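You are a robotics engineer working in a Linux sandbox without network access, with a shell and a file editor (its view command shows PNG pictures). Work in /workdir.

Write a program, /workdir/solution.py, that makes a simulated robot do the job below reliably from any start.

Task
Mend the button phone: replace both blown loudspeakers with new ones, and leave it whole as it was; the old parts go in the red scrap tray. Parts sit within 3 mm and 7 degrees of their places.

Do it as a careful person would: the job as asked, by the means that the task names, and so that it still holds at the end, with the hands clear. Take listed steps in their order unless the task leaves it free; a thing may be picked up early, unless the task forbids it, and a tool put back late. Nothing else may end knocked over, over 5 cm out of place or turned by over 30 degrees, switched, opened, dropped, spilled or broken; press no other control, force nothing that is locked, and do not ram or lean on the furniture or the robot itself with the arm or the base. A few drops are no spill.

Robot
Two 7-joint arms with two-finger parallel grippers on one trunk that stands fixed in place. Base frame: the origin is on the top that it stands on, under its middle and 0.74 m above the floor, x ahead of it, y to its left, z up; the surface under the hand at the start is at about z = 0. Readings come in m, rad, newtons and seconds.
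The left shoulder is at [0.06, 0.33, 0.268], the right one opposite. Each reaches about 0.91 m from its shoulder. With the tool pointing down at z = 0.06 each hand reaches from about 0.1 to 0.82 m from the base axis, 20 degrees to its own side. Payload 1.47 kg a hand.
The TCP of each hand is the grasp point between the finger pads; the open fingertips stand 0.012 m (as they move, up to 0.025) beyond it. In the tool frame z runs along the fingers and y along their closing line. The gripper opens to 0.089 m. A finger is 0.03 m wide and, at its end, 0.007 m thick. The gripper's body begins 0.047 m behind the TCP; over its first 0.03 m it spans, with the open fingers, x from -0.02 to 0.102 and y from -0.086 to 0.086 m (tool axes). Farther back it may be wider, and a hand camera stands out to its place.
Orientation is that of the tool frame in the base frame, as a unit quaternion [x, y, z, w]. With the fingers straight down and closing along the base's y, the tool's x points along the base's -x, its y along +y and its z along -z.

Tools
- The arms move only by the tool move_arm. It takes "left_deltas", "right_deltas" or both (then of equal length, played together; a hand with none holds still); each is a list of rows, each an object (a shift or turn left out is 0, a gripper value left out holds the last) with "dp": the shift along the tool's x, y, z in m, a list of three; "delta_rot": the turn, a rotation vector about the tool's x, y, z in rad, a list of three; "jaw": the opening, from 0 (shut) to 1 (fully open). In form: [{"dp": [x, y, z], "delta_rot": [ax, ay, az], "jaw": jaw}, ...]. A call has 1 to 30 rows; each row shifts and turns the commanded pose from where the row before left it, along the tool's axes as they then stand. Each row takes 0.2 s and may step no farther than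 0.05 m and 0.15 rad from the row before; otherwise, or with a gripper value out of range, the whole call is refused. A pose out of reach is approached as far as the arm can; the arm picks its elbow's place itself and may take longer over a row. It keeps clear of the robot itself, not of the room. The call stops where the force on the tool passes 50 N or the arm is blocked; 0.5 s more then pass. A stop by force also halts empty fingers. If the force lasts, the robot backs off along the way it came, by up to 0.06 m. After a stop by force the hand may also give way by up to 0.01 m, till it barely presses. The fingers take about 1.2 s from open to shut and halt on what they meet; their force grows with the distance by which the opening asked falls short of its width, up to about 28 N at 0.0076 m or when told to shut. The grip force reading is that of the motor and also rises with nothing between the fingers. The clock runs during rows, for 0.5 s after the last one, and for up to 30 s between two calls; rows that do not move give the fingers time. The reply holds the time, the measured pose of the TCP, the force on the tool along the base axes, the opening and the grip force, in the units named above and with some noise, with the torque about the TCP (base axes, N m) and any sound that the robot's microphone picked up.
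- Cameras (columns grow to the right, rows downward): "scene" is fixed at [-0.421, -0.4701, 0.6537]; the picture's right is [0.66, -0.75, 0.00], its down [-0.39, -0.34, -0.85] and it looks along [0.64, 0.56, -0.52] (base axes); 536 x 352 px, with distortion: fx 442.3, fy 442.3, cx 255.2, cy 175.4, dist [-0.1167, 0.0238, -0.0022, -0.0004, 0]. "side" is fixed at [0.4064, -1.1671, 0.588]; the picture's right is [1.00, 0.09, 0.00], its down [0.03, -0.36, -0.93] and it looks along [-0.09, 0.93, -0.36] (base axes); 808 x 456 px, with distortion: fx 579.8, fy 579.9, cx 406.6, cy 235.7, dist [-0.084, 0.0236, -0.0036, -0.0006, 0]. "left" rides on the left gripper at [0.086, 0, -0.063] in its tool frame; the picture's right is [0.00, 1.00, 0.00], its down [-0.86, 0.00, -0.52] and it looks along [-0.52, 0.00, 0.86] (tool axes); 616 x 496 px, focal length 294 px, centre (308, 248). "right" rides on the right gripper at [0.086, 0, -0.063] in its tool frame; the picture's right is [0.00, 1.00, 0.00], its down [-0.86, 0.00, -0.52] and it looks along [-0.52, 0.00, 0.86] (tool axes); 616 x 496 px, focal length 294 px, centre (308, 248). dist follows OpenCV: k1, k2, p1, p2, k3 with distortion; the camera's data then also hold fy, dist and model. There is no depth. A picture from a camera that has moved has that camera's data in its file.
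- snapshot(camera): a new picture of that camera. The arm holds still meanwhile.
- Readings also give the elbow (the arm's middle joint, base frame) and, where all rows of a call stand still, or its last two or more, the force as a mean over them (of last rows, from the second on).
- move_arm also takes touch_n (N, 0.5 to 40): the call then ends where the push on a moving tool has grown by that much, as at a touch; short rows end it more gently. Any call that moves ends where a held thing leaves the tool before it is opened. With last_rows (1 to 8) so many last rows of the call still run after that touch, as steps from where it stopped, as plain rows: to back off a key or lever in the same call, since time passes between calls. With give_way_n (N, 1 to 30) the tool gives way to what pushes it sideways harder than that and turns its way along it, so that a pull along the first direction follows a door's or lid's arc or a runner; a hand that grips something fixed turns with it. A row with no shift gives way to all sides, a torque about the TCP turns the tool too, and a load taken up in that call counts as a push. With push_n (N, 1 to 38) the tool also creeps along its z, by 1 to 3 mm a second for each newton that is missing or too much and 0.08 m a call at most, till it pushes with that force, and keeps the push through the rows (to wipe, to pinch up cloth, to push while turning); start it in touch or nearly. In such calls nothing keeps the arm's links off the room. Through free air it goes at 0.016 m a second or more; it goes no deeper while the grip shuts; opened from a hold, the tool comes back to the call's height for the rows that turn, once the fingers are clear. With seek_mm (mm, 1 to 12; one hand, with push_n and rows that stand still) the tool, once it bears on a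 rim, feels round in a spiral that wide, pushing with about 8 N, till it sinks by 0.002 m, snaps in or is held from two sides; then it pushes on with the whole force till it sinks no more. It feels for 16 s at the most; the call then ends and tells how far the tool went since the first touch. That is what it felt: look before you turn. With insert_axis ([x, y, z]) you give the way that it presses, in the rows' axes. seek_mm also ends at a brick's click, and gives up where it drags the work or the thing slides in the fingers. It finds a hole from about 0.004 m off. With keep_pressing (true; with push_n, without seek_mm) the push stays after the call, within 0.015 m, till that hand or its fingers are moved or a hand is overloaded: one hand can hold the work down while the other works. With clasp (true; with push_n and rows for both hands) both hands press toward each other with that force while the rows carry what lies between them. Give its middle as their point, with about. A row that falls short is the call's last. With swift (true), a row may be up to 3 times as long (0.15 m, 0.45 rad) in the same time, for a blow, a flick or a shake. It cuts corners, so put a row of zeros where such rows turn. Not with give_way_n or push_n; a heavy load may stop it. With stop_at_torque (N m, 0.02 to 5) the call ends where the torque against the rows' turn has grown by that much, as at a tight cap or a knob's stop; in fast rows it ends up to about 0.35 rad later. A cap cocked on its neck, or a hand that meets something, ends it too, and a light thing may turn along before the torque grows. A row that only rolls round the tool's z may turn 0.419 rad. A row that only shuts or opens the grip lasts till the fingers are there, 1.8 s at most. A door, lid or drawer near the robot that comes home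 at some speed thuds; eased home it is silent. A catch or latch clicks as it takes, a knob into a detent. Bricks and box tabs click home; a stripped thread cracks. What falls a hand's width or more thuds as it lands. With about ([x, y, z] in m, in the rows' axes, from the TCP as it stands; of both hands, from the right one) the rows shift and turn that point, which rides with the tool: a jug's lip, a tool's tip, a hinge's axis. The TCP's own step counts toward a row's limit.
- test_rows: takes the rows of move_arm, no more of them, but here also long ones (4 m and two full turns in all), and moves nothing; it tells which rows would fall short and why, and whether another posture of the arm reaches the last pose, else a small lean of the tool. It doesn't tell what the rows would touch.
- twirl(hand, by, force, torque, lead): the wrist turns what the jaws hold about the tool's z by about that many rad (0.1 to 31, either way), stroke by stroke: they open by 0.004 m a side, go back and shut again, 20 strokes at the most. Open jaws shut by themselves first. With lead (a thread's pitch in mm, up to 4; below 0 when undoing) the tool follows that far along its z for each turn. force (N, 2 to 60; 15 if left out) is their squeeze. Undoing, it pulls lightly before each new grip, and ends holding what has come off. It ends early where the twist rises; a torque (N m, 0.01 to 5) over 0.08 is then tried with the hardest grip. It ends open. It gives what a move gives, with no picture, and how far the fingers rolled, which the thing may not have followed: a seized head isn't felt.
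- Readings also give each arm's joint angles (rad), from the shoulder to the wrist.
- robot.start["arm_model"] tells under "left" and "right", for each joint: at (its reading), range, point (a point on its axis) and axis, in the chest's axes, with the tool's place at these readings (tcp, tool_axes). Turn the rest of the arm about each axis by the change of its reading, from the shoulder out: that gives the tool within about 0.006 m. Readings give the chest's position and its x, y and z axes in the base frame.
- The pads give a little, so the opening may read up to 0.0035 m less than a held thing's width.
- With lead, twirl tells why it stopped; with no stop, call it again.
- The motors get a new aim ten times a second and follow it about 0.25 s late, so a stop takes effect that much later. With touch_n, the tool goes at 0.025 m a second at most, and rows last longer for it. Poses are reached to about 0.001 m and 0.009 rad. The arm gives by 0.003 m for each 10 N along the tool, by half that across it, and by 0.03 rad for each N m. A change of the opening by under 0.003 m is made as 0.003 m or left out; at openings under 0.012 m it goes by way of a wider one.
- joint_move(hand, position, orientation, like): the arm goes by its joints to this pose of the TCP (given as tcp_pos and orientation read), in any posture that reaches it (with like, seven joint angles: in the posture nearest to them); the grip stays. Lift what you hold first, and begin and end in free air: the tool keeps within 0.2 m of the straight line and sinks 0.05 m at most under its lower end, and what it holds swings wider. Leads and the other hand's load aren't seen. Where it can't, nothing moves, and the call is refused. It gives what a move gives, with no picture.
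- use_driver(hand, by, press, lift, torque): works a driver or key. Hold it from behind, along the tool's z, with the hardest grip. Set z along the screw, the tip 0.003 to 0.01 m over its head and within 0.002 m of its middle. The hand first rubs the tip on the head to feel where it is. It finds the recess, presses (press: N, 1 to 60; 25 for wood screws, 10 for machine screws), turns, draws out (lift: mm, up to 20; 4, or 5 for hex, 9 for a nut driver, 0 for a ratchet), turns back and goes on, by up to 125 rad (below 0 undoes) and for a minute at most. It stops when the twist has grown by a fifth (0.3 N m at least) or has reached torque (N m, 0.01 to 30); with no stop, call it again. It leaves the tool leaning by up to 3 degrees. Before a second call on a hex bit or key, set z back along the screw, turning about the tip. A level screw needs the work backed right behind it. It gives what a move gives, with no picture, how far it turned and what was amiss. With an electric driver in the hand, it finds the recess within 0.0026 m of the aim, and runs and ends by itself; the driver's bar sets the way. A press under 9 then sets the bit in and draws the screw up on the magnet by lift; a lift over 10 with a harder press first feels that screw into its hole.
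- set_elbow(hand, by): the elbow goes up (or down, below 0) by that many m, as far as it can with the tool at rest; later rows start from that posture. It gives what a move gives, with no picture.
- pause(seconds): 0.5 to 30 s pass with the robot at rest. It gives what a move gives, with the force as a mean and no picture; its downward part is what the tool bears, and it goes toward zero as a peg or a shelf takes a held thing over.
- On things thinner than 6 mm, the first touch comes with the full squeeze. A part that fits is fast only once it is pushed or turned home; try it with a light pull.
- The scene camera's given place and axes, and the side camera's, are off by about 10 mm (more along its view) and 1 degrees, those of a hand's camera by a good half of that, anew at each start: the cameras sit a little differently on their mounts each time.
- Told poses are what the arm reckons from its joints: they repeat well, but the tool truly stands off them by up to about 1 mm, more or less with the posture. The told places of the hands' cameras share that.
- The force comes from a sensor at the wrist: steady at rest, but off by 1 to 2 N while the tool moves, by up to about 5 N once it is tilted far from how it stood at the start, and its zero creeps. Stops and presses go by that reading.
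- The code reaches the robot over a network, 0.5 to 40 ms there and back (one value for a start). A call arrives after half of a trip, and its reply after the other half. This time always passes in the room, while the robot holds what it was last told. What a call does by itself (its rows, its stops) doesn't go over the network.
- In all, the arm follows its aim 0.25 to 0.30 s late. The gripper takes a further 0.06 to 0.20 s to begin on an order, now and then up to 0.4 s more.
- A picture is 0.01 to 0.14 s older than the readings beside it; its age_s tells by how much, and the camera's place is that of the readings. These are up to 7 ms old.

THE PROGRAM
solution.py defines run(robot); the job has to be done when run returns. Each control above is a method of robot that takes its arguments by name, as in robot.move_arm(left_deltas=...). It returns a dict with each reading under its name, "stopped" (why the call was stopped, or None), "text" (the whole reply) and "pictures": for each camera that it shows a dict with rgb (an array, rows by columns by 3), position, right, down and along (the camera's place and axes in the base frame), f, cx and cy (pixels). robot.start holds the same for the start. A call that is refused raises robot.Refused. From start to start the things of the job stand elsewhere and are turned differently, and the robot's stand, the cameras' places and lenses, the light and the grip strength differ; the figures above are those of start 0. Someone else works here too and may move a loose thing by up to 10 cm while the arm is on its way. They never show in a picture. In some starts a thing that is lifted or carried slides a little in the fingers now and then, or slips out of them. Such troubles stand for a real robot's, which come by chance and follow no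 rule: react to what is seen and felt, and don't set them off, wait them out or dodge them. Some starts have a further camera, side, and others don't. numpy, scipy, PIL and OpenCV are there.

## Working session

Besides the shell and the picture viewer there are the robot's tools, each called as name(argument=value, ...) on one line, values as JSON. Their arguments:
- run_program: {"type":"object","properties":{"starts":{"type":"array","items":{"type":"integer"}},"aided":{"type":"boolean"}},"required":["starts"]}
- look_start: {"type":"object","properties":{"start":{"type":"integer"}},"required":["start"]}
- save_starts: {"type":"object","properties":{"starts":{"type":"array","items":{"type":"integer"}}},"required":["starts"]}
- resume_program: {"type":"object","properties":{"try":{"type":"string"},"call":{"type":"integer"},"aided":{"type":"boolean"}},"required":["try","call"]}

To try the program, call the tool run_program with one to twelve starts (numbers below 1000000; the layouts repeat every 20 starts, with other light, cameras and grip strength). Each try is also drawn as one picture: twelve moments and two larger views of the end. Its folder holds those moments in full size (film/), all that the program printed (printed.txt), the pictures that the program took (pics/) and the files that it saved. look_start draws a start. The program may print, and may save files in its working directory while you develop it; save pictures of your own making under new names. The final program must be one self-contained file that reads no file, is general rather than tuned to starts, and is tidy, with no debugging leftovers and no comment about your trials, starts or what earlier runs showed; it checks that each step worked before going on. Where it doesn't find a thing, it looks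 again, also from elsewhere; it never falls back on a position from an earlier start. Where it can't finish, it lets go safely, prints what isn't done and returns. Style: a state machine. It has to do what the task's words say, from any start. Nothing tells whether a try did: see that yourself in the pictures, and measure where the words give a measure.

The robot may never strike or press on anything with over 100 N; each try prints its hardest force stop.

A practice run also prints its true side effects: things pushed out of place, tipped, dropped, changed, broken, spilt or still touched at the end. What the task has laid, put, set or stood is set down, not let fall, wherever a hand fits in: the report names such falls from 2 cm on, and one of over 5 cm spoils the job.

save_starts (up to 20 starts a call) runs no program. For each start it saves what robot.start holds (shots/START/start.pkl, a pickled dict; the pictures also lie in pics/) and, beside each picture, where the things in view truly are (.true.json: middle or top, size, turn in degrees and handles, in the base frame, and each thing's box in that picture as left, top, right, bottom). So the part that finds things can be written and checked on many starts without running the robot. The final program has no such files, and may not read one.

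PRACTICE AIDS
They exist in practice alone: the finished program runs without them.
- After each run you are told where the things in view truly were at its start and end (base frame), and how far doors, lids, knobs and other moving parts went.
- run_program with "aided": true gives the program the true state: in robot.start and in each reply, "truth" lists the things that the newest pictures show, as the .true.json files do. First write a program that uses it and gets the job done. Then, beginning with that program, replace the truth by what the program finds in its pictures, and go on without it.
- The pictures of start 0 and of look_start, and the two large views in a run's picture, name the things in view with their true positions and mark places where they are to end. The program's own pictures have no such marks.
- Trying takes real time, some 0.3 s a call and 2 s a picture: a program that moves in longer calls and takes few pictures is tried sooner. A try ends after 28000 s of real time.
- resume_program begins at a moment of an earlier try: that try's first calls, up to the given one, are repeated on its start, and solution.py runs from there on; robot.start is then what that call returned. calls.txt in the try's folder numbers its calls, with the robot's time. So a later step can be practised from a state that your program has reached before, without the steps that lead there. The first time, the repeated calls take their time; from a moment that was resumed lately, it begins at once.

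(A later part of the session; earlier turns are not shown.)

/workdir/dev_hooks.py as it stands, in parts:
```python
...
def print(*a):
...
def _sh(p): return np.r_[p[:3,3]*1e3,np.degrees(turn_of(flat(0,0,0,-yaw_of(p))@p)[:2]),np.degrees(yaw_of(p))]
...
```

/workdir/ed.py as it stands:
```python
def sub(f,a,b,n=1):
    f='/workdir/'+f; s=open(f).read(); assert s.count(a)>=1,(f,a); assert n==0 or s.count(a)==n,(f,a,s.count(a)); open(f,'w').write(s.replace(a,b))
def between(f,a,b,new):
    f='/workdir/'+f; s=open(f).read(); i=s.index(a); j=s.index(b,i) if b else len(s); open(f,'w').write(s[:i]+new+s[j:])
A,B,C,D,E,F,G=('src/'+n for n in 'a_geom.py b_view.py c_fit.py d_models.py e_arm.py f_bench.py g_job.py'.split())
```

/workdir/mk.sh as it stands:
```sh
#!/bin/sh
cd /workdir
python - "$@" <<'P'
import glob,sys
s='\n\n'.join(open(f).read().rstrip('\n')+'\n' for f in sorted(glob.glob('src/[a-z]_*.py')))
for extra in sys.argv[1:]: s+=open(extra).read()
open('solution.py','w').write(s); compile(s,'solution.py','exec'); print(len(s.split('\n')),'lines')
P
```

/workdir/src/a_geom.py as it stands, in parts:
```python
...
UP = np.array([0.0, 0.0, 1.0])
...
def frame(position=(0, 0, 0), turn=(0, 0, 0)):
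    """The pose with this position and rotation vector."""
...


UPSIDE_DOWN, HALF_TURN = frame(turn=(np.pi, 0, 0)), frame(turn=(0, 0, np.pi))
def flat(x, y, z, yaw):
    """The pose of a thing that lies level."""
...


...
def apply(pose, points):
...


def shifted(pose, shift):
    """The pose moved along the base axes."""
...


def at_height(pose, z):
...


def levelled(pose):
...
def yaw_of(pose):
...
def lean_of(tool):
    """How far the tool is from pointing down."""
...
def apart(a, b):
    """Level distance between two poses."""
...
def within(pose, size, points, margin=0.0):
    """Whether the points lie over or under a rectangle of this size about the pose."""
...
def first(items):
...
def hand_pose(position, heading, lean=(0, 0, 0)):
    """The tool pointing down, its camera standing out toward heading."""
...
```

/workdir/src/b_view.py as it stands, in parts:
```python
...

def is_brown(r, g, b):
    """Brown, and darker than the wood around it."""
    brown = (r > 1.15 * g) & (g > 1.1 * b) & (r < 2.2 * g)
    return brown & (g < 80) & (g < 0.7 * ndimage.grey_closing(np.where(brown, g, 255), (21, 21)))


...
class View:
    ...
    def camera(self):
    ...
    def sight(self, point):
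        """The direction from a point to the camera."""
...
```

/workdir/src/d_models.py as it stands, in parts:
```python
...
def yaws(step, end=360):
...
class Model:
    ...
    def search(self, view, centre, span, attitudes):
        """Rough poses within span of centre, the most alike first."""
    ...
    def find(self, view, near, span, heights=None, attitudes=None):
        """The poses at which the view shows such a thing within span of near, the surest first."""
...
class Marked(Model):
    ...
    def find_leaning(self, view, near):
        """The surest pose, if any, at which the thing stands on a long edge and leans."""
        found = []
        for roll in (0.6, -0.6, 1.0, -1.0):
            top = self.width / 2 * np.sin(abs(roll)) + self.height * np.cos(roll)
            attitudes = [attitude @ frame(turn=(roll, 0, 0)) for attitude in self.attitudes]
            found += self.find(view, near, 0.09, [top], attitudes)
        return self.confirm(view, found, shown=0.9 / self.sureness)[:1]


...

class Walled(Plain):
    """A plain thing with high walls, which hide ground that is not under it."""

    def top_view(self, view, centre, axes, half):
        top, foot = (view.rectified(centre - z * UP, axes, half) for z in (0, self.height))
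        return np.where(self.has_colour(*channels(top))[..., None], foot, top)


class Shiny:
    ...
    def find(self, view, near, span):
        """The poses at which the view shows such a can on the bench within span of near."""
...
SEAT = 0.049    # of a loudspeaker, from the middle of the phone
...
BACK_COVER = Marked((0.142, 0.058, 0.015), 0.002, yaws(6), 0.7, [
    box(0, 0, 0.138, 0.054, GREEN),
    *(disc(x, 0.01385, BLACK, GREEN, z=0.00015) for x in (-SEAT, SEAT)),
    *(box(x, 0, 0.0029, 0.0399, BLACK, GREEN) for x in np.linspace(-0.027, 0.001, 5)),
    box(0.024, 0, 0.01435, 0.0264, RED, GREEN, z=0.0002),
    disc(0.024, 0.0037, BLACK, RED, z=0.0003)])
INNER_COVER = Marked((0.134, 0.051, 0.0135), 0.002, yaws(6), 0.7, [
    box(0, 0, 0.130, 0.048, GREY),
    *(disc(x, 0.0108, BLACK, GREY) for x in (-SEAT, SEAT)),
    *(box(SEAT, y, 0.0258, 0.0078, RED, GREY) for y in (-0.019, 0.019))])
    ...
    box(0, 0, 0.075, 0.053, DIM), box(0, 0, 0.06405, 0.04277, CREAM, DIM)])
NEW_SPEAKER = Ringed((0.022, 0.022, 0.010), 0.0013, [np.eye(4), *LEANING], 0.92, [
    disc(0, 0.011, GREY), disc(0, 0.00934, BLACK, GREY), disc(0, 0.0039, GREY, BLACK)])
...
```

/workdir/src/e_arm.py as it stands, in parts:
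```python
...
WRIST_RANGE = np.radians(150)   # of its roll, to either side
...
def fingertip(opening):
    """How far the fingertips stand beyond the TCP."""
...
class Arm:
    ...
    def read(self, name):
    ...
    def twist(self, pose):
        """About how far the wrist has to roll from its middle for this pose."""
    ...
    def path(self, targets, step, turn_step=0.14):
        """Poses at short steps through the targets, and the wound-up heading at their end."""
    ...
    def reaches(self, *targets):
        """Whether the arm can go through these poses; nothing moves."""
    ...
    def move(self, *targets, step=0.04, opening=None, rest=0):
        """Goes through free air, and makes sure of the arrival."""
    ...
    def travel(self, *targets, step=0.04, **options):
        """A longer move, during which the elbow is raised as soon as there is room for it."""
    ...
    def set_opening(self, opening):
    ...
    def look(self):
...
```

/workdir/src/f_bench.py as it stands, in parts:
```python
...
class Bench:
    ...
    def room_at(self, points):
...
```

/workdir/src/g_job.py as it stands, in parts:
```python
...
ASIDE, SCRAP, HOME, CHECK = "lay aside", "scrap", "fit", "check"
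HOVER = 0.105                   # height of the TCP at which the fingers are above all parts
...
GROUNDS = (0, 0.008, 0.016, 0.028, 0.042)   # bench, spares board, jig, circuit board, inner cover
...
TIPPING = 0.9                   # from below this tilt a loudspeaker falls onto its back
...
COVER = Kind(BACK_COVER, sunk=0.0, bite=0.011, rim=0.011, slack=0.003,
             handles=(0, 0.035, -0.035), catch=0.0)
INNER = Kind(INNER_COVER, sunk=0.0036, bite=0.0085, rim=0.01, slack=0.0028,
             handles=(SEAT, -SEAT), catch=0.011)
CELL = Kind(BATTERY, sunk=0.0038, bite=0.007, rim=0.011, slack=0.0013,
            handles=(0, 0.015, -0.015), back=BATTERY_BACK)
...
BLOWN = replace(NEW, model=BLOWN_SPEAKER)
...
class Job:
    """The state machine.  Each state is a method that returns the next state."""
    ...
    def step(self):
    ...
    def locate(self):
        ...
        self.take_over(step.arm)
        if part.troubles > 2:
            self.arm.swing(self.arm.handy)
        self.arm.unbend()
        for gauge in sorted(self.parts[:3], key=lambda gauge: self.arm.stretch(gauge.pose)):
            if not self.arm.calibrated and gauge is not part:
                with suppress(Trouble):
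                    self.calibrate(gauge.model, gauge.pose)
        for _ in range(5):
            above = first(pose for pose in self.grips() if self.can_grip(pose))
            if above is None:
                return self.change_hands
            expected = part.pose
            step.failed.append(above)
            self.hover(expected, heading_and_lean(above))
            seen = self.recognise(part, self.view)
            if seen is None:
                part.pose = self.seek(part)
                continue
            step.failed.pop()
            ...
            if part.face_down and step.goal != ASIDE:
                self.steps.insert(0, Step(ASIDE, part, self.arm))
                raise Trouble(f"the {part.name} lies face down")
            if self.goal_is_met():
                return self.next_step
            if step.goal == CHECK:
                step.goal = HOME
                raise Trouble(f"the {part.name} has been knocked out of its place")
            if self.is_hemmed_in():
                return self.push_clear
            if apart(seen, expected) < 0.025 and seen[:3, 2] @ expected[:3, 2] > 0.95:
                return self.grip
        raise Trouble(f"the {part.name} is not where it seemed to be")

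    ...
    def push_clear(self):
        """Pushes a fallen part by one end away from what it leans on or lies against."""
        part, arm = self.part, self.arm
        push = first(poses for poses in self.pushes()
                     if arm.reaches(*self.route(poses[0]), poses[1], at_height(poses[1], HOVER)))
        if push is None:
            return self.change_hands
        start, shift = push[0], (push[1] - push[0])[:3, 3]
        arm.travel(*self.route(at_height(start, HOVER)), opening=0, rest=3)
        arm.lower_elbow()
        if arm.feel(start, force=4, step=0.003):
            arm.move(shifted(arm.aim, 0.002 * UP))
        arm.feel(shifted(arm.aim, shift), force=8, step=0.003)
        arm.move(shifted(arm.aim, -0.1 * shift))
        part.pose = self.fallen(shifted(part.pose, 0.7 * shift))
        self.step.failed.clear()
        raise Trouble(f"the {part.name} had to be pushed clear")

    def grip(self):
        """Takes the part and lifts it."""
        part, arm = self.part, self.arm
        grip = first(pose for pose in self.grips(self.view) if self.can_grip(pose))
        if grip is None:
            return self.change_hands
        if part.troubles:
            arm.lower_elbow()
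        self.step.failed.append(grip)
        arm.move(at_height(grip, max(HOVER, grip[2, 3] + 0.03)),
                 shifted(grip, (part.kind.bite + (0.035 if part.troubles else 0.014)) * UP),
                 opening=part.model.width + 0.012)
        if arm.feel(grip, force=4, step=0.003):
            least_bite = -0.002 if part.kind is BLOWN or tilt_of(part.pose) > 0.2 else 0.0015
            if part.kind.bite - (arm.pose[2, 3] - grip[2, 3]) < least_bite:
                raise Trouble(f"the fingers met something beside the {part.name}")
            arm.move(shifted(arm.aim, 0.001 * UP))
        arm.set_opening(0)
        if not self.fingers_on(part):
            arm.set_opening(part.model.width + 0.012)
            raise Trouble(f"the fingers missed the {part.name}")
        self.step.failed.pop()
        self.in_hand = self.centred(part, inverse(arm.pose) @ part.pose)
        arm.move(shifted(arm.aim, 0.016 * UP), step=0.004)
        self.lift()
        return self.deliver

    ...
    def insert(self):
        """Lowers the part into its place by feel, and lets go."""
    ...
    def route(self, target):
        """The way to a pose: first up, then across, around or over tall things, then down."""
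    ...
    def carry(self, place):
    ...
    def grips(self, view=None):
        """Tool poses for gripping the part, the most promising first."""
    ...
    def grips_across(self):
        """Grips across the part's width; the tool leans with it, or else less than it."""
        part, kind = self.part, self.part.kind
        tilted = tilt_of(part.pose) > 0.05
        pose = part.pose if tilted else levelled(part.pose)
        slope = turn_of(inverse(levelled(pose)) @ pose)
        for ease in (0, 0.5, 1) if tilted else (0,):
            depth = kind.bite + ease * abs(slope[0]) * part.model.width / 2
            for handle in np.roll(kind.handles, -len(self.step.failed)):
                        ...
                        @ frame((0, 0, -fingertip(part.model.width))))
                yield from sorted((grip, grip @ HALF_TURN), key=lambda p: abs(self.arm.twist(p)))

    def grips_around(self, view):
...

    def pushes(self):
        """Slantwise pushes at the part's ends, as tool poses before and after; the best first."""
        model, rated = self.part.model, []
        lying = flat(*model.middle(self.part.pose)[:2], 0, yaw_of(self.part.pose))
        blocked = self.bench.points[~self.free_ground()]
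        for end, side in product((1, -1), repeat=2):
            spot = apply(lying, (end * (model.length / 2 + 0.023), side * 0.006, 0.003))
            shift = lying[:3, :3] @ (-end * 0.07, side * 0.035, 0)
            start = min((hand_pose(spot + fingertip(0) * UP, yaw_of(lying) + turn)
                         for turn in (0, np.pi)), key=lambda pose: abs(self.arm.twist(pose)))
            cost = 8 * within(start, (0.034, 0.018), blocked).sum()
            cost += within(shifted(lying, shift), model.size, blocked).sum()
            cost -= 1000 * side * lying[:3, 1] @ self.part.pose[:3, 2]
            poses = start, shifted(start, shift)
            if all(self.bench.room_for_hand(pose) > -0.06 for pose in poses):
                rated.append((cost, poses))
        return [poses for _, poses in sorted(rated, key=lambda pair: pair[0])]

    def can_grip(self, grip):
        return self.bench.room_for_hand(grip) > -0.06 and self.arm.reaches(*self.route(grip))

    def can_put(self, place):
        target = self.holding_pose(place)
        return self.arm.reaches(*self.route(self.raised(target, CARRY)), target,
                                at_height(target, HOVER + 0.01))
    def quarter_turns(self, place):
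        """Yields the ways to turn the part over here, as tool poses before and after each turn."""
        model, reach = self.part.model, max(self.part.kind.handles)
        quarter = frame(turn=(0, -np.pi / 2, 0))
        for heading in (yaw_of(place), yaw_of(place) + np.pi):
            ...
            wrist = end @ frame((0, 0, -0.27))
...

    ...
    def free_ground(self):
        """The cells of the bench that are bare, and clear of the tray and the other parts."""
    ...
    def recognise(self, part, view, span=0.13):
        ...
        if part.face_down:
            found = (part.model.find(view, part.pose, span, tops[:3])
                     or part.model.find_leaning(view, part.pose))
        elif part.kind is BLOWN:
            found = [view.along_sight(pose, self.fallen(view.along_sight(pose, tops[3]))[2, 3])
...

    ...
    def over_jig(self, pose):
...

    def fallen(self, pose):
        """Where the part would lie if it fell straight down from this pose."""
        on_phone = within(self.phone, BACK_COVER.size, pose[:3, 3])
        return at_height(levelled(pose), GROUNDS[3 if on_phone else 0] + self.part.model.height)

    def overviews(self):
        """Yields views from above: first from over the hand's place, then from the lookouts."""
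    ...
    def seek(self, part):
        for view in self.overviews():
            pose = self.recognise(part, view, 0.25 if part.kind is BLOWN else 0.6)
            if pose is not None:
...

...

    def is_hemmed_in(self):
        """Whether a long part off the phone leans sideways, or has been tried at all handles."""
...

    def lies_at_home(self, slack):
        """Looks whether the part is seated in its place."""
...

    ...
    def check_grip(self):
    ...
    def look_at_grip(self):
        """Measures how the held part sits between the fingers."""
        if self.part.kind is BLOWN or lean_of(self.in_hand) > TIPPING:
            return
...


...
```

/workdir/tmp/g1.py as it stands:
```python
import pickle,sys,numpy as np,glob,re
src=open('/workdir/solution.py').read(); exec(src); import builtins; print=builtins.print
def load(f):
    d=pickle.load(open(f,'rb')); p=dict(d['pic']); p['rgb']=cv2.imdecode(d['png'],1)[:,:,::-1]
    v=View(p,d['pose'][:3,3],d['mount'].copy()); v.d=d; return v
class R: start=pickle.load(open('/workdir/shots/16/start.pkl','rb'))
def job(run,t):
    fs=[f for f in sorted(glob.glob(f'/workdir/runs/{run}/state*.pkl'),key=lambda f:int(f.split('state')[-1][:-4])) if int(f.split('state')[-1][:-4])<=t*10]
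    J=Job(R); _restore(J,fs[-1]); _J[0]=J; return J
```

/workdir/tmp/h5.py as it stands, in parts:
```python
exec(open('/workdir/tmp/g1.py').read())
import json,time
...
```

View /workdir/tmp/m.png

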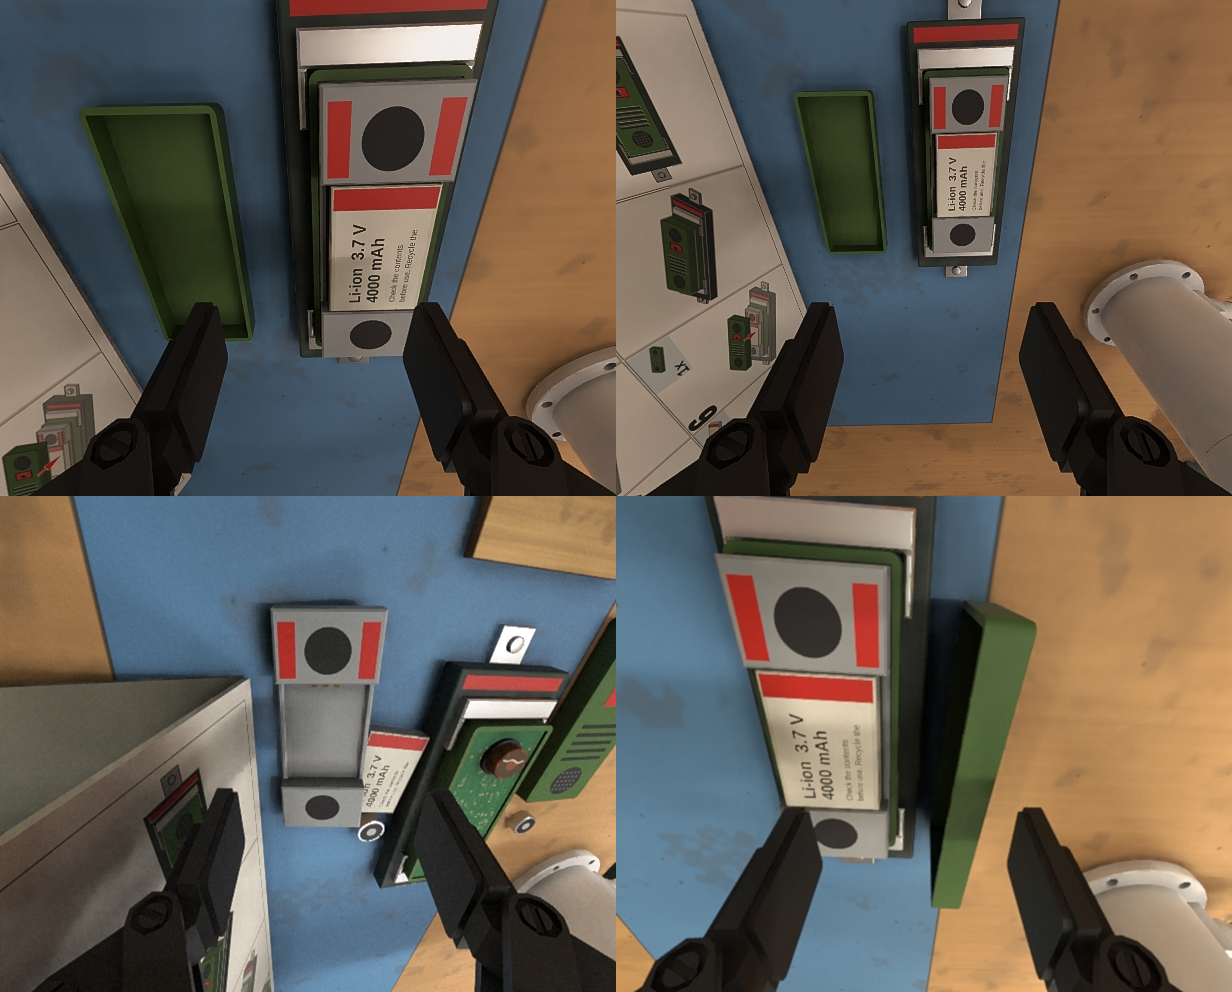

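```bash
cd /workdir && cat > tmp/p1.py <<'P'
import sys; sys.path.insert(0,'/workdir')
from ed import *
sub(B,'''def is_brown(r, g, b):''','''def is_green(r, g, b):
    return (g > r) & (g > 1.25 * b)


def is_brown(r, g, b):''')
sub(D,'''        """The surest pose, if any, at which the thing stands on a long edge and leans."""
        found = []
        for roll in (0.6, -0.6, 1.0, -1.0):
''','''        """The surest pose, if any, at which the thing stands or leans on a long edge."""
        found = []
        for roll in (-1.5, -1.0, -0.6, 0.6, 1.0, 1.5):
''')
sub(D,'''class Walled(Plain):''','''class Underside(Plain):
    """A cover on its face.  It counts only from above: from aside, one on edge looks the same."""
    least_likeness = 0.65

    def confirm(self, view, guesses):
        return [pose for pose in guesses if abs(view.sight(pose[:3, 3]) @ pose[:3, 1]) < 0.3]


class Walled(Plain):''')
sub(D,'''NEW_SPEAKER = Ringed''','''BACK_COVER_BACK = Underside(BACK_COVER.size, 0.001, yaws(3, 180), is_green)
INNER_COVER_BACK = Underside(INNER_COVER.size, 0.001, yaws(3, 180), is_metal)
NEW_SPEAKER = Ringed''')
sub(G,'''handles=(0, 0.035, -0.035), catch=0.0)''','''handles=(0, 0.035, -0.035), catch=0.0, back=BACK_COVER_BACK)''')
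sub(G,'''handles=(SEAT, -SEAT), catch=0.011)''','''handles=(SEAT, -SEAT), catch=0.011, back=INNER_COVER_BACK)''')
sub(G,'''            found = (part.model.find(view, part.pose, span, tops[:3])
                     or part.model.find_leaning(view, part.pose))
''','''            found = [pose for pose in part.model.find(view, part.pose, span, tops[:2])
                     if part.kind is CELL or not self.over_jig(pose)]
''')
sub(G,'tops[:2])\n                     if part.kind is CELL','tops[:3])\n                     if part.kind is CELL')
sub(G,'''        if self.part.kind is BLOWN or lean_of(self.in_hand) > TIPPING:''','''        if isinstance(self.part.model, Plain) or lean_of(self.in_hand) > TIPPING:''')
sub(G,'''        model, reach = self.part.model, max(self.part.kind.handles)
''','''        model, reach = self.part.model, self.part.model.length / 2 - 0.0175
''')
# locate / grip
sub(G,'''            if self.is_hemmed_in():
                return self.push_clear
            if apart(seen, expected)''','''            if apart(seen, expected)''')
sub(G,'''        for _ in range(5):
            above = first(''','''        for _ in range(5):
            if self.leans_sideways():
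                return self.push_clear
            above = first(''')
sub(G,'''        part, arm = self.part, self.arm
        grip = first(pose for pose in self.grips(self.view) if self.can_grip(pose))
''','''        part, arm = self.part, self.arm
        if self.leans_sideways() or self.is_hemmed_in():
            return self.push_clear
        grip = first(pose for pose in self.grips(self.view) if self.can_grip(pose))
''')
between(G,'    def is_hemmed_in(self):','    def lies_at_home','''    def leans_sideways(self):
        """Whether a long part is rolled so far that no finger fits at its lower edge."""
        limit = 0.55 if self.over_phone(self.part.pose) else 0.3
        return not self.part.model.round and abs(self.part.pose[2, 1]) > limit

    def is_hemmed_in(self):
        """Whether a long part off the phone has been tried in vain at each of its handles."""
        part = self.part
        return (not part.model.round and not self.over_phone(part.pose)
                and len(self.step.failed) >= len(part.kind.handles))

''')
sub(G,'''    def fallen(self, pose):
        """Where the part would lie if it fell straight down from this pose."""
        on_phone = within(self.phone, BACK_COVER.size, pose[:3, 3])
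        return at_height(levelled(pose), GROUNDS[3 if on_phone else 0] + self.part.model.height)
''','''    def over_phone(self, pose):
        return within(self.phone, BACK_COVER.size, pose[:3, 3])

    def fallen(self, pose):
        """Where the part would lie if it fell straight down from this pose."""
        ground = GROUNDS[3 if self.over_phone(pose) else 0]
        return at_height(levelled(pose), ground + self.part.model.height)

    def side_views(self, part):
        """Yields views of a long part's place from either side; one on edge shows its face so."""
        for heading in () if part.model.round else yaw_of(part.pose) + np.radians((90, -90)):
            aside = hand_pose(part.pose[:3, 3], heading) @ frame((0.03, 0, 0))
            aside = at_height(aside, HOVER + 0.01)
            if abs(self.arm.twist(aside)) < WRIST_RANGE and self.can_grip(aside):
                self.arm.travel(*self.route(aside), rest=1)
                yield self.arm.look()
''')
sub(G,'''        for view in self.overviews():
            pose = self.recognise''','''        for view in chain(self.side_views(part), self.overviews()):
            pose = self.recognise''')
sub(G,'''        arm.move(at_height(grip, max(HOVER, grip[2, 3] + 0.03)),
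                 shifted(grip, (part.kind.bite + (0.035 if part.troubles else 0.014)) * UP),
                 opening=part.model.width + 0.012)
''','''        above = at_height(grip, max(HOVER, grip[2, 3] + 0.03))
        near = shifted(grip, (part.kind.bite + 0.014) * UP)
        arm.move(above, above if part.troubles else near, opening=part.model.width + 0.012)
''')
sub(G,'''                yield from sorted((grip, grip @ HALF_TURN), key=lambda p: abs(self.arm.twist(p)))
''','''                if lean_of(grip) < 0.6:
                    yield from self.either_way(grip)

    def either_way(self, tool):
        """The tool's pose and its half turn; the one that twists the wrist less comes first."""
        return sorted((tool, tool @ HALF_TURN), key=lambda pose: abs(self.arm.twist(pose)))
''')
between(G,'    def pushes(self):','    def can_grip','''    def pushes(self):
        """Ways to push the part, as tool poses before and after; the best come first.

        One on edge is toppled onto its back, any other is pushed slantwise by an end.
        """
        model, middle = self.part.model, self.part.model.middle(self.part.pose)
        lying = flat(*middle[:2], 0, yaw_of(self.part.pose))
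        facing = lying[:3, 1] @ self.part.pose[:3, 2]
        strokes = [((end * (model.length / 2 + 0.023), side * 0.006, 0.003),
                    (-end * 0.07, side * 0.035, 0)) for end, side in product((1, -1), repeat=2)]
        if abs(facing) > 0.95:
            brink = middle[2] + model.width / 2
            strokes = [((0, facing * 0.025, brink - 0.012), (0, -facing * 0.04, 0))]
        rated, blocked = [], self.bench.points[~self.free_ground()]
        for spot, way in strokes:
            start = hand_pose(apply(lying, spot) + fingertip(0) * UP, yaw_of(lying))
            shift, landing = lying[:3, :3] @ way, lying @ frame(way)
            cost = 8 * within(start, (0.034, 0.018), blocked).sum() - 30000 * facing * way[1]
            cost += within(landing, model.size, blocked).sum()
            cost += 10000 * max(0.1 - self.bench.room_at(landing[None, :3, 3])[0], 0)
            rated += [(cost, (pose, shifted(pose, shift))) for pose in self.either_way(start)]
        return [poses for _, poses in sorted(rated, key=lambda pair: pair[0])]

''')
sub(G,'''        push = first(poses for poses in self.pushes()
                     if arm.reaches(*self.route(poses[0]), poses[1], at_height(poses[1], HOVER)))
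''','''        push = first(poses for poses in self.pushes() if all(map(self.can_grip, poses)))
''')
sub(G,'''        """Pushes a fallen part by one end away from what it leans on or lies against."""''','''        """Pushes a fallen part with the shut fingers, so that it comes to lie flat and free."""''')
P
python tmp/p1.py && ./mk.sh dev_hooks.py && cat > tmp/h6.py <<'P'
exec(open('/workdir/tmp/g1.py').read())
import time
for r,ns in (('049_start4',range(12,23)),('049_start0',range(12,23)),('049_start1',range(12,23)),('049_start3',range(12,23)),('049_start16',range(12,23))):
  for n in ns:
    v=load(f'/workdir/runs/{r}/v{n:03d}.pkl'); near=v.d['ppose']; t0=time.time()
    a=BACK_COVER.find_leaning(v,near); t1=time.time()
    b=BACK_COVER_BACK.find(v,near,0.13,[0.015]); t2=time.time()
    s=BACK_COVER_BACK.search(v,np.append(near[:2,3],.015),0.13,BACK_COVER_BACK.attitudes)
    print(r,n,v.camera[:3,3]*1e3,f'{t1-t0:.1f}s',[_sh(p) for p in a],f'{t2-t1:.1f}s',[_sh(p)[[0,1,5]] for p in b],round(float(max([x for x,_ in s],default=0)),2))
P
python tmp/h6.py | sed 's/array//g; s/  */ /g'
```

```text
2025 lines
049_start4 12 [303.6 89.5 150.6] 1.2s [] 0.7s [] 0.87
049_start4 13 [304.4 89.7 261.1] 1.2s [] 0.7s [([372.4, 171.5, 90. ])] 0.93
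049_start4 14 [305. 90.5 391.3] 1.6s [] 0.8s [([373.4, 171.5, 90. ])] 0.94
049_start4 15 [290.7 146.5 447.5] 1.3s [] 0.6s [([372.4, 171.5, 90. ])] 0.96
049_start4 16 [ 291.5 -152.9 446.9] 0.8s [] 0.6s [([372.4, 171.5, 90. ])] 0.81
049_start4 17 [380.8 47.2 447.9] 1.3s [] 0.7s [([373.4, 170.5, 90. ])] 0.93
049_start4 18 [380.7 -53.8 446.9] 1.0s [] 0.7s [([373.4, 169.5, 90. ])] 0.89
049_start4 19 [241.4 16.9 447.1] 1.2s [] 0.8s [([371.4, 169.5, 90. ])] 0.9
049_start4 20 [241.2 -23.7 446.5] 1.1s [] 0.8s [([370.4, 169.5, 90. ])] 0.75
049_start4 21 [361.3 146.8 446.9] 1.5s [] 0.7s [([373.4, 171.5, 90. ])] 0.97
049_start4 22 [303.3 90.4 151.3] 1.0s [] 0.7s [] 0.85
049_start0 12 [238. 92.1 144.6] 1.1s [] 0.8s [([221.7, 174.2, 90. ])] 0.77
049_start0 13 [237.1 92.3 254.7] 1.3s [] 0.8s [] 0.0
049_start0 14 [238.3 92. 384.6] 1.4s [] 0.8s [] 0.0
049_start0 15 [288.2 153.4 441.8] 1.4s [] 0.7s [] 0.0
049_start0 16 [ 287.5 -147. 441.3] 1.0s [] 0.8s [] 0.0
049_start0 17 [378.2 53.1 441.1] 1.4s [] 0.8s [] 0.76
049_start0 18 [378. -46.5 441.1] 1.1s [] 0.8s [] 0.73
049_start0 19 [238.7 24. 441.7] 1.3s [] 0.8s [] 0.0
049_start0 20 [238. -16.4 440.6] 1.2s [] 0.9s [] 0.0
049_start0 21 [358.4 153.8 441.2] 1.5s [] 0.7s [] 0.72
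049_start0 22 [238. 92.3 144.2] 1.1s [] 0.8s [([221.7, 174.2, 90. ])] 0.77
049_start1 12 [250.6 67.3 154.2] 1.0s [] 0.7s [([221.6, 149.3, 90. ])] 0.75
049_start1 13 [249.9 66.8 264.3] 1.3s [] 0.8s [] 0.0
049_start1 14 [249.7 66.2 394.6] 1.4s [] 0.7s [] 0.0
049_start1 15 [291.8 150.8 450.3] 1.3s [] 0.7s [] 0.0
049_start1 16 [ 291.5 -149.1 451. ] 1.0s [] 0.8s [] 0.0
049_start1 17 [381.2 49.9 451. ] 1.4s [] 0.8s [] 0.7
049_start1 18 [381.8 -49.1 450.9] 1.0s [] 0.7s [] 0.67
049_start1 19 [241.9 21.1 450.9] 1.5s [] 0.8s [] 0.0
049_start1 20 [241.8 -19.5 450.9] 1.1s [] 0.8s [] 0.0
049_start1 21 [360.9 150.3 450.9] 1.6s [] 0.8s [] 0.65
049_start1 22 [249.2 68.8 155.2] 1.1s [] 0.8s [([221.6, 149.3, 90. ])] 0.74
049_start3 12 [ 283.7 -205. 270.5] 1.3s [] 0.9s [] 0.0
049_start3 13 [ 283.8 -204.9 400.7] 1.6s [] 0.8s [] 0.0
049_start3 14 [ 289.6 -146.3 459.4] 1.5s [] 0.9s [] 0.0
049_start3 15 [289. 154. 459.9] 1.0s [] 0.8s [] 0.79
049_start3 16 [378.2 -47.6 459.9] 1.1s [] 0.7s [] 0.75
049_start3 17 [378.9 53.1 459.5] 1.1s [] 0.8s [] 0.8
049_start3 18 [238.9 -17.3 459.5] 1.6s [] 0.9s [] 0.65
049_start3 19 [238.4 23.6 459.9] 1.3s [] 0.8s [] 0.7
049_start3 20 [ 359. -147.4 459.7] 1.4s [] 0.8s [] 0.0
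049_start3 21 [ 282.7 -206.8 184.2] 1.3s [] 0.8s [([ 201.1, -162.3, 138. ])] 0.67
049_start3 22 [ 283. -206.8 271.4] 1.3s [] 0.7s [] 0.0
049_start16 12 [138.6 75.9 149.3] 1.2s [] 0.9s [([120.5, 159.6, 90. ])] 0.69
049_start16 13 [137.5 75.7 259.2] 1.6s [] 0.9s [([127.5, 159.6, 90. ])] 0.69
049_start16 14 [136.5 75.8 389.1] 1.8s [] 0.9s [] 0.0
049_start16 15 [286.8 153.5 448.3] 1.5s [] 0.8s [] 0.79
049_start16 16 [ 285.7 -146.7 447.2] 0.9s [] 0.8s [] 0.75
049_start16 17 [375.7 52.3 447.9] 1.2s [] 0.8s [] 0.85
049_start16 18 [376.4 -47. 447.8] 1.2s [] 0.8s [] 0.77
049_start16 19 [236.3 23.6 448.5] 1.4s [] 0.8s [([117.3, 161.4, 87. ])] 0.74
049_start16 20 [236.6 -17. 448.2] 1.2s [] 0.8s [([117.3, 160.4, 87. ])] 0.74
049_start16 21 [356.3 154.2 448.5] 1.2s [] 0.7s [] 0.84
049_start16 22 [136.4 75.6 150.1] 1.4s [] 0.8s [([121.5, 159.6, 90. ])] 0.76
```

```bash
cd /workdir && python - <<'P'
from ed import *
sub(D,'    least_likeness = 0.65\n','    least_likeness = 0.83\n')
P
cat > tmp/f2.py <<'P'

# experiment: let the layers fall beside the phone's axis
PATIENCE=5
_rng=np.random.default_rng()
DROPS={'back cover':1,'battery':0,'inner cover':1}
_la=Job.lay_aside
def _drop(self):
    name=self.part.name
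    if DROPS.get(name) and not self.part.face_down:
        DROPS[name]-=1
        off=_rng.choice([-1,1])*_rng.uniform(0.024,0.046); al=_rng.uniform(-0.03,0.03); yaw=_rng.normal()*0.1
        place=self.part.home@flat(al,off,0,yaw)
        if not self.can_put(place): return _la(self)
        print('DROP',name,round(al,3),round(off,3),round(yaw,2))
        self.carry(place); self.arm.set_opening(self.part.model.width+0.014); self.robot.pause(seconds=1)
        self.part.troubles=0
        self.check_grip()
    return _la(self)
Job.lay_aside=_drop
_gm=Job.goal_is_met
Job.goal_is_met=lambda self: _gm(self) and self.step.goal!=ASIDE
_ns2=Job.next_step
def _stop(self):
    name=self.part.name; r=_ns2(self)
    return None if name=='inner cover' else r
Job.next_step=_stop
P
./mk.sh dev_hooks.py tmp/f2.py
```

```text
2051 lines
```

run_program(starts=[0,1,3,4,7,9], aided=true)

```text
start 0: the program ran to its end; ended at 219 s after 125 calls; force stops 0; side effects: none; picture: runs/050_start0/film.png
truly, at the start (base frame, m): new loudspeaker middle [0.077, -0.058, 0.005], turned 178.0 degrees; new loudspeaker middle [0.397, 0.078, 0.005], turned 174.0 degrees; button phone body middle [0.275, 0.16, 0.024], turned -90.0 degrees; green back cover middle [0.275, 0.16, 0.038], turned -90.0 degrees; red scrap tray top [0.275, -0.225, 0.004], turned -90.0 degrees; spares board middle [0.275, -0.06, 0.004], turned -90.0 degrees; button phone leaflet middle [0.638, 0.102, 0.133], turned -96.0 degrees; red scrap tray middle [0.275, -0.225, 0.013], turned -90.0 degrees
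truly, at the end (base frame, m): new loudspeaker middle [0.077, -0.058, 0.005], turned 178.0 degrees; new loudspeaker middle [0.397, 0.078, 0.005], turned 174.0 degrees; thick phone battery middle [0.275, 0.16, 0.036], turned -90.0 degrees; button phone body middle [0.275, 0.16, 0.024], turned -90.0 degrees; grey inner cover middle [0.275, 0.16, 0.035], turned -90.0 degrees; green back cover middle [0.255, 0.272, 0.027], turned -123.0 degrees; red scrap tray top [0.275, -0.225, 0.004], turned -90.0 degrees; spares board middle [0.275, -0.06, 0.004], turned -90.0 degrees; button phone leaflet middle [0.638, 0.102, 0.133], turned -96.0 degrees
real 669s; done 0; ['trouble: the back cover has slipped out', 'trouble: the back cover had to be pushed clear', 'trouble: the back cover had to be pushed clear', 'trouble: the back cover had to be pushed clear', 'trouble: the back cover had to be pushed clear', 'trouble: the left hand cannot lay aside the back cover', 'NOT DONE: lay aside the back cover', 'NOT DONE: lay aside the battery', 'NOT DONE: lay aside the inner cover', 'NOT DONE: scrap the blown loudspeaker', 'NOT DONE: scrap the blown loudspeaker', 'NOT DONE: fit the new loudspeaker']

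start 1: the program ran to its end; ended at 175 s after 106 calls; force stops 0; side effects: none; picture: runs/050_start1/film.png
truly, at the start (base frame, m): new loudspeaker middle [0.368, 0.085, 0.005], turned 137.0 degrees; new loudspeaker middle [0.327, -0.031, 0.013], turned 176.0 degrees; button phone body middle [0.275, 0.16, 0.024], turned -90.0 degrees; green back cover middle [0.275, 0.16, 0.038], turned -90.0 degrees; red scrap tray top [0.275, -0.225, 0.004], turned -90.0 degrees; button phone leaflet middle [0.525, 0.102, 0.133], turned -94.0 degrees; spares board middle [0.273, -0.059, 0.004], turned -105.0 degrees; red scrap tray middle [0.275, -0.225, 0.013], turned -90.0 degrees
truly, at the end (base frame, m): new loudspeaker middle [0.368, 0.085, 0.005], turned 137.0 degrees; new loudspeaker middle [0.327, -0.031, 0.013], turned 176.0 degrees; thick phone battery middle [0.275, 0.16, 0.036], turned -90.0 degrees; button phone body middle [0.275, 0.16, 0.024], turned -90.0 degrees; grey inner cover middle [0.275, 0.16, 0.035], turned -90.0 degrees; green back cover middle [0.202, 0.22, 0.008], turned -95.0 degrees; red scrap tray top [0.275, -0.225, 0.004], turned -90.0 degrees; spares board middle [0.273, -0.059, 0.004], turned -105.0 degrees; button phone leaflet middle [0.525, 0.102, 0.133], turned -94.0 degrees; mug middle [0.69, -0.46, 0.048], turned 50.0 degrees
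real 456s; done 0; ['trouble: the back cover has slipped out', 'trouble: the back cover had to be pushed clear', 'trouble: the back cover had to be pushed clear', 'trouble: the back cover had to be pushed clear', 'trouble: the fingers met something beside the back cover', 'trouble: the fingers met something beside the back cover', 'NOT DONE: lay aside the back cover', 'NOT DONE: lay aside the battery', 'NOT DONE: lay aside the inner cover', 'NOT DONE: scrap the blown loudspeaker', 'NOT DONE: scrap the blown loudspeaker', 'NOT DONE: fit the new loudspeaker']

start 3: the program ran to its end; ended at 1770 s after 223 calls; force stops 0; side effects: none; picture: runs/050_start3/film.png
truly, at the start (base frame, m): new loudspeaker middle [0.119, -0.209, 0.005], turned 42.0 degrees; new loudspeaker middle [0.332, -0.394, 0.005], turned -124.0 degrees; button phone body middle [0.223, -0.117, 0.024], turned -45.0 degrees; green back cover middle [0.223, -0.117, 0.038], turned -45.0 degrees; red scrap tray top [0.495, -0.389, 0.004], turned -45.0 degrees; button phone leaflet middle [0.413, -0.024, 0.133], turned -42.0 degrees; spares board middle [0.378, -0.272, 0.004], turned -45.0 degrees; red scrap tray middle [0.495, -0.389, 0.013], turned -45.0 degrees
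truly, at the end (base frame, m): new loudspeaker middle [0.119, -0.209, 0.005], turned 42.0 degrees; new loudspeaker middle [0.332, -0.394, 0.005], turned -124.0 degrees; thick phone battery middle [0.223, -0.117, 0.036], turned -45.0 degrees; button phone body middle [0.223, -0.117, 0.024], turned -45.0 degrees; grey inner cover middle [0.223, -0.117, 0.035], turned -45.0 degrees; green back cover middle [0.174, -0.15, 0.029], turned -48.0 degrees; red scrap tray top [0.495, -0.389, 0.004], turned -45.0 degrees; button phone leaflet middle [0.413, -0.024, 0.133], turned -42.0 degrees; spares board middle [0.378, -0.272, 0.004], turned -45.0 degrees; red scrap tray middle [0.495, -0.389, 0.013], turned -45.0 degrees
real 5583s; done 0; ['trouble: the back cover has slipped out', 'trouble: the back cover is not to be seen', 'trouble: the back cover is not to be seen', 'trouble: the back cover is not to be seen', 'trouble: the back cover is not to be seen', 'trouble: the back cover is not to be seen', 'NOT DONE: lay aside the back cover', 'NOT DONE: lay aside the battery', 'NOT DONE: lay aside the inner cover', 'NOT DONE: scrap the blown loudspeaker', 'NOT DONE: scrap the blown loudspeaker', 'NOT DONE: fit the new loudspeaker']

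start 4: the program ran to its end; ended at 551 s after 135 calls; force stops 0; side effects: none; picture: runs/050_start4/film.png
truly, at the start (base frame, m): new loudspeaker middle [0.44, -0.016, 0.005], turned -156.0 degrees; new loudspeaker middle [0.207, -0.018, 0.013], turned -41.0 degrees; button phone body middle [0.275, 0.16, 0.024], turned -90.0 degrees; green back cover middle [0.275, 0.16, 0.038], turned -90.0 degrees; red scrap tray top [0.275, -0.225, 0.004], turned -90.0 degrees; red scrap tray middle [0.275, -0.225, 0.013], turned -90.0 degrees; button phone leaflet middle [0.547, 0.257, 0.133], turned -88.0 degrees; spares board middle [0.2, -0.068, 0.004], turned -82.0 degrees
truly, at the end (base frame, m): new loudspeaker middle [0.44, -0.016, 0.005], turned -156.0 degrees; new loudspeaker middle [0.207, -0.018, 0.013], turned -41.0 degrees; thick phone battery middle [0.275, 0.16, 0.036], turned -90.0 degrees; button phone body middle [0.275, 0.16, 0.024], turned -90.0 degrees; grey inner cover middle [0.275, 0.16, 0.035], turned -90.0 degrees; green back cover middle [0.305, -0.009, 0.016], turned -121.0 degrees; red scrap tray top [0.275, -0.225, 0.004], turned -90.0 degrees; button phone leaflet middle [0.547, 0.257, 0.133], turned -88.0 degrees; spares board middle [0.2, -0.068, 0.004], turned -82.0 degrees; red scrap tray middle [0.275, -0.225, 0.013], turned -90.0 degrees; mug middle [0.69, -0.46, 0.048], turned 50.0 degrees
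real 1832s; done 0; ['trouble: the back cover has slipped out', 'trouble: the back cover is not to be seen', 'trouble: the back cover had to be pushed clear', 'trouble: the back cover had to be pushed clear', 'trouble: the back cover had to be pushed clear', 'trouble: the back cover had to be pushed clear', 'NOT DONE: lay aside the back cover', 'NOT DONE: lay aside the battery', 'NOT DONE: lay aside the inner cover', 'NOT DONE: scrap the blown loudspeaker', 'NOT DONE: scrap the blown loudspeaker', 'NOT DONE: fit the new loudspeaker']

start 7: the program ran to its end; ended at 230 s after 126 calls; force stops 0; side effects: none; picture: runs/050_start7/film.png
truly, at the start (base frame, m): new loudspeaker middle [0.102, 0.138, 0.005], turned -169.0 degrees; new loudspeaker middle [0.192, 0.139, 0.005], turned -70.0 degrees; button phone body middle [0.275, 0.16, 0.024], turned -90.0 degrees; green back cover middle [0.275, 0.16, 0.038], turned -90.0 degrees; red scrap tray top [0.275, -0.225, 0.004], turned -90.0 degrees; button phone leaflet middle [0.616, 0.135, 0.133], turned -100.0 degrees; spares board middle [0.275, -0.06, 0.004], turned -90.0 degrees; red scrap tray middle [0.275, -0.225, 0.013], turned -90.0 degrees
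truly, at the end (base frame, m): new loudspeaker middle [0.102, 0.138, 0.005], turned -169.0 degrees; new loudspeaker middle [0.171, 0.149, 0.005], turned -49.0 degrees; thick phone battery middle [0.275, 0.16, 0.036], turned -90.0 degrees; button phone body middle [0.275, 0.16, 0.024], turned -90.0 degrees; grey inner cover middle [0.275, 0.16, 0.035], turned -90.0 degrees; green back cover middle [0.253, 0.267, 0.027], turned -123.0 degrees; red scrap tray top [0.275, -0.225, 0.004], turned -90.0 degrees; spares board middle [0.275, -0.06, 0.004], turned -90.0 degrees; button phone leaflet middle [0.616, 0.135, 0.133], turned -100.0 degrees
real 721s; done 0; ['trouble: the back cover has slipped out', 'trouble: the back cover had to be pushed clear', 'trouble: the back cover had to be pushed clear', 'trouble: the back cover had to be pushed clear', 'trouble: the back cover had to be pushed clear', 'trouble: the left hand cannot lay aside the back cover', 'NOT DONE: lay aside the back cover', 'NOT DONE: lay aside the battery', 'NOT DONE: lay aside the inner cover', 'NOT DONE: scrap the blown loudspeaker', 'NOT DONE: scrap the blown loudspeaker', 'NOT DONE: fit the new loudspeaker']

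start 9: the program ran to its end; ended at 1922 s after 242 calls; force stops 0; side effects: none; picture: runs/050_start9/film.png
truly, at the start (base frame, m): new loudspeaker middle [0.153, 0.15, 0.005], turned -142.0 degrees; new loudspeaker middle [0.187, -0.095, 0.013], turned -140.0 degrees; button phone body middle [0.275, 0.16, 0.024], turned -90.0 degrees; green back cover middle [0.275, 0.16, 0.038], turned -90.0 degrees; red scrap tray top [0.275, -0.225, 0.004], turned -90.0 degrees; button phone leaflet middle [0.548, 0.24, 0.133], turned -73.0 degrees; spares board middle [0.175, -0.025, 0.004], turned -99.0 degrees; red scrap tray middle [0.275, -0.225, 0.013], turned -90.0 degrees
truly, at the end (base frame, m): new loudspeaker middle [0.153, 0.15, 0.005], turned -142.0 degrees; new loudspeaker middle [0.187, -0.095, 0.013], turned -140.0 degrees; thick phone battery middle [0.275, 0.16, 0.036], turned -90.0 degrees; button phone body middle [0.275, 0.16, 0.024], turned -90.0 degrees; grey inner cover middle [0.275, 0.16, 0.035], turned -90.0 degrees; green back cover middle [0.331, 0.159, 0.029], turned -91.0 degrees; red scrap tray top [0.275, -0.225, 0.004], turned -90.0 degrees; button phone leaflet middle [0.548, 0.24, 0.133], turned -73.0 degrees
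real 6276s; done 0; ['trouble: the back cover has slipped out', 'trouble: the back cover is not to be seen', 'trouble: the back cover is not to be seen', 'trouble: the back cover is not to be seen', 'trouble: the back cover is not to be seen', 'trouble: the back cover is not to be seen', 'NOT DONE: lay aside the back cover', 'NOT DONE: lay aside the battery', 'NOT DONE: lay aside the inner cover', 'NOT DONE: scrap the blown loudspeaker', 'NOT DONE: scrap the blown loudspeaker', 'NOT DONE: fit the new loudspeaker']
```

```bash
cd /workdir; for s in 0 1 4; do echo == $s; sed -n '/DROP/,$p' runs/050_start$s/log.txt | grep -E 'DROP|trouble|recognise|push|done|look v|touch' | sed 's/array//g; s/  */ /g' | cut -c1-130 | grep -v "NOT DONE\|recognise None" | head -42; done
```

```text
== 0
DROP back cover -0.006 -0.031 -0.12
trouble: the back cover has slipped out
 look v012 [([0.218, 0.17, 0.029], -92.0, 90)]
 look v013 [([0.218, 0.17, 0.029], -92.0, 90)]
 look v014 [([0.218, 0.17, 0.029], -92.0, 90)]
 recognise (([210. , 170.1, 29.1, 90.4, 0. , -91.8]), '', '')
104s push_clear back cover left
 129.8 {'touch_n': 4} [192.3 170.3 71.1] [-0.4, -0.4, 0.2] 0.0
 133.2 {'touch_n': 8} [232.9 168.7 71.4] [-0.3, -0.6, -0.1] 0.0
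trouble: the back cover had to be pushed clear
 look v015 [([0.231, 0.17, 0.027], -93.0, 50)]
 recognise (([225.5, 169.2, 32.2, 49.5, 0.3, -92.4]), '', '')
137s push_clear back cover left
 148.9 {'touch_n': 4} [221.3 75.2 27.2] [-0.3, -0.4, 0.2] 0.0
 154.9 {'touch_n': 8} [188.9 147.2 27.2] [-0.3, -0.6, 0.3] 0.0
trouble: the back cover had to be pushed clear
 look v016 [([0.237, 0.224, 0.027], -106.0, 49)]
 recognise (([ 231.5, 225.4, 32. , 49. , 0.3, -106. ]), '', '')
166s push_clear back cover left
 179.9 {'touch_n': 4} [217.4 131.6 27.2] [-0.5, -0.5, 0.2] 0.0
 181.3 {'touch_n': 8} row 4 (left hand): touch [220.4 136.6 26.9] [-2.8, 0.5, 1.0] 0.0
trouble: the back cover had to be pushed clear
 look v017 [([0.237, 0.224, 0.027], -106.0, 49)]
 recognise (([ 231.8, 225.2, 31.5, 49.1, 0.4, -106. ]), '', '')
191s push_clear back cover left
 202.9 {'touch_n': 4} [205.4 135.2 27.2] [-0.4, -0.5, 0.2] 0.0
 210.9 {'touch_n': 8} [192.2 209.3 26.9] [-0.4, -0.6, 0.2] 0.0
trouble: the back cover had to be pushed clear
trouble: the left hand cannot lay aside the back cover
== 1
DROP back cover 0.004 -0.042 0.07
trouble: the back cover has slipped out
 look v012 [([0.226, 0.157, 0.027], -92.0, 50)]
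 recognise (([220.5, 157. , 32.2, 50. , 0. , -91.1]), '', '')
64s push_clear back cover left
 76.9 {'touch_n': 4} [221.8 250.7 27. ] [-0.1, 0.2, 0.1] 0.0
 82.9 {'touch_n': 8} [186.3 181.5 26.7] [0.3, 0.1, 0.0] 0.0
trouble: the back cover had to be pushed clear
 look v013 [([0.221, 0.098, 0.022], -89.0, 33)]
 recognise (([217.1, 97.4, 29. , 33.2, -0.1, -88.5]), '', '')
90s push_clear back cover left
 101.6 {'touch_n': 4} [217.9 3.4 29.3] [0.3, 0.0, 0.1] 0.0
 107.6 {'touch_n': 8} [180.6 73.5 29.1] [0.4, 0.0, 0.3] 0.0
trouble: the back cover had to be pushed clear
 look v014 [([0.21, 0.16, 0.016], -90.0, 18)]
 recognise (([208.2, 159.4, 23.9, 17.8, -0.1, -89.5]), '', '')
117s push_clear back cover left
 128.4 {'touch_n': 4} [205.9 65. 27.1] [0.3, 0.0, 0.2] 0.0
 134.4 {'touch_n': 8} [170.2 135.3 27.2] [0.4, 0.4, 0.2] 0.0
trouble: the back cover had to be pushed clear
 look v015 [([0.202, 0.22, 0.008], -95.0, 0)]
 recognise (([202.3, 219.2, 15.7, 0.1, -0. , -94.9]), '', '')
 153.2 {'touch_n': 4} row 20 (left hand): touch [202.6 219.6 53. ] [-0.3, -0.1, 0.7] 0.0696
trouble: the fingers met something beside the back cover
 look v016 [([0.202, 0.22, 0.008], -95.0, 0)]
 recognise (([202.5, 219.6, 15.7, 0.1, -0. , -94.9]), '', '')
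 171.8 {'touch_n': 4} row 24 (left hand): touch [199.8 184.5 41.3] [0.2, 0.6, 0.6] 0.0696
trouble: the fingers met something beside the back cover
== 4
DROP back cover 0.01 0.046 0.06
trouble: the back cover has slipped out
 look v012 [([0.345, 0.153, 0.029], -89.0, 90)]
 look v013 [([0.345, 0.153, 0.029], -89.0, 90)]
 look v014 [([0.345, 0.153, 0.029], -89.0, 90)]
 look v015 [([0.345, 0.153, 0.029], -89.0, 90)]
 look v016 [([0.345, 0.153, 0.029], -89.0, 90)]
 look v017 [([0.345, 0.153, 0.029], -89.0, 90)]
 look v018 [([0.345, 0.153, 0.029], -89.0, 90)]
 look v019 [([0.345, 0.153, 0.029], -89.0, 90)]
 look v020 [([0.345, 0.153, 0.029], -89.0, 90)]
 look v021 [([0.345, 0.153, 0.029], -89.0, 90)]
 look v022 [([0.345, 0.153, 0.029], -89.0, 90)]
 look v023 [([0.345, 0.153, 0.029], -89.0, 90)]
trouble: the back cover is not to be seen
 look v024 [([0.345, 0.153, 0.029], -89.0, 90)]
 look v025 [([0.345, 0.153, 0.029], -89.0, 90)]
 recognise (([352.1, 154.1, 29.9, -89.8, 0.1, -88.8]), '', '')
442s push_clear back cover left
 467.1 {'touch_n': 4} [369.9 154.3 71.5] [-0.7, -0.4, 0.2] 0.0
 470.4 {'touch_n': 8} [329.2 153.8 71.8] [-0.7, -0.1, -0.1] 0.0
trouble: the back cover had to be pushed clear
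 look v026 [([0.324, 0.153, 0.027], -89.0, 48)]
 recognise (([329.1, 153.2, 32.7, -47.9, -0.2, -89.2]), '', '')
479s push_clear back cover left
 490.3 {'touch_n': 4} [329.1 246.6 26.5] [-0.9, 0.1, -0.4] 0.0
 496.2 {'touch_n': 8} [365.3 176.5 27.1] [-0.8, 0.0, -0.4] 0.0
trouble: the back cover had to be pushed clear
 look v027 [([0.329, 0.097, 0.022], -91.0, 34)]
 recognise (([332.4, 97.3, 29.6, -33.5, -0.1, -90.4]), '', '')
505s push_clear back cover left
 516.6 {'touch_n': 4} [334.9 190.7 27.5] [-0.8, -0.3, -0.3] 0.0
 522.6 {'touch_n': 8} [369.5 120.5 26.8] [-0.7, -0.2, -0.4] 0.0
trouble: the back cover had to be pushed clear
 look v028 [([0.321, 0.043, 0.022], -104.0, 32)]
 recognise (([ 324.8, 42.9, 29. , -32. , -0.1, -103.6]), '', '')
531s push_clear back cover left
 542.7 {'touch_n': 4} [349.3 133.8 27.1] [-1.0, -0.1, -0.4] 0.0
 548.6 {'touch_n': 8} [366.9 56.7 27. ] [-1.0, -0.4, -0.3] 0.0
trouble: the back cover had to be pushed clear
```

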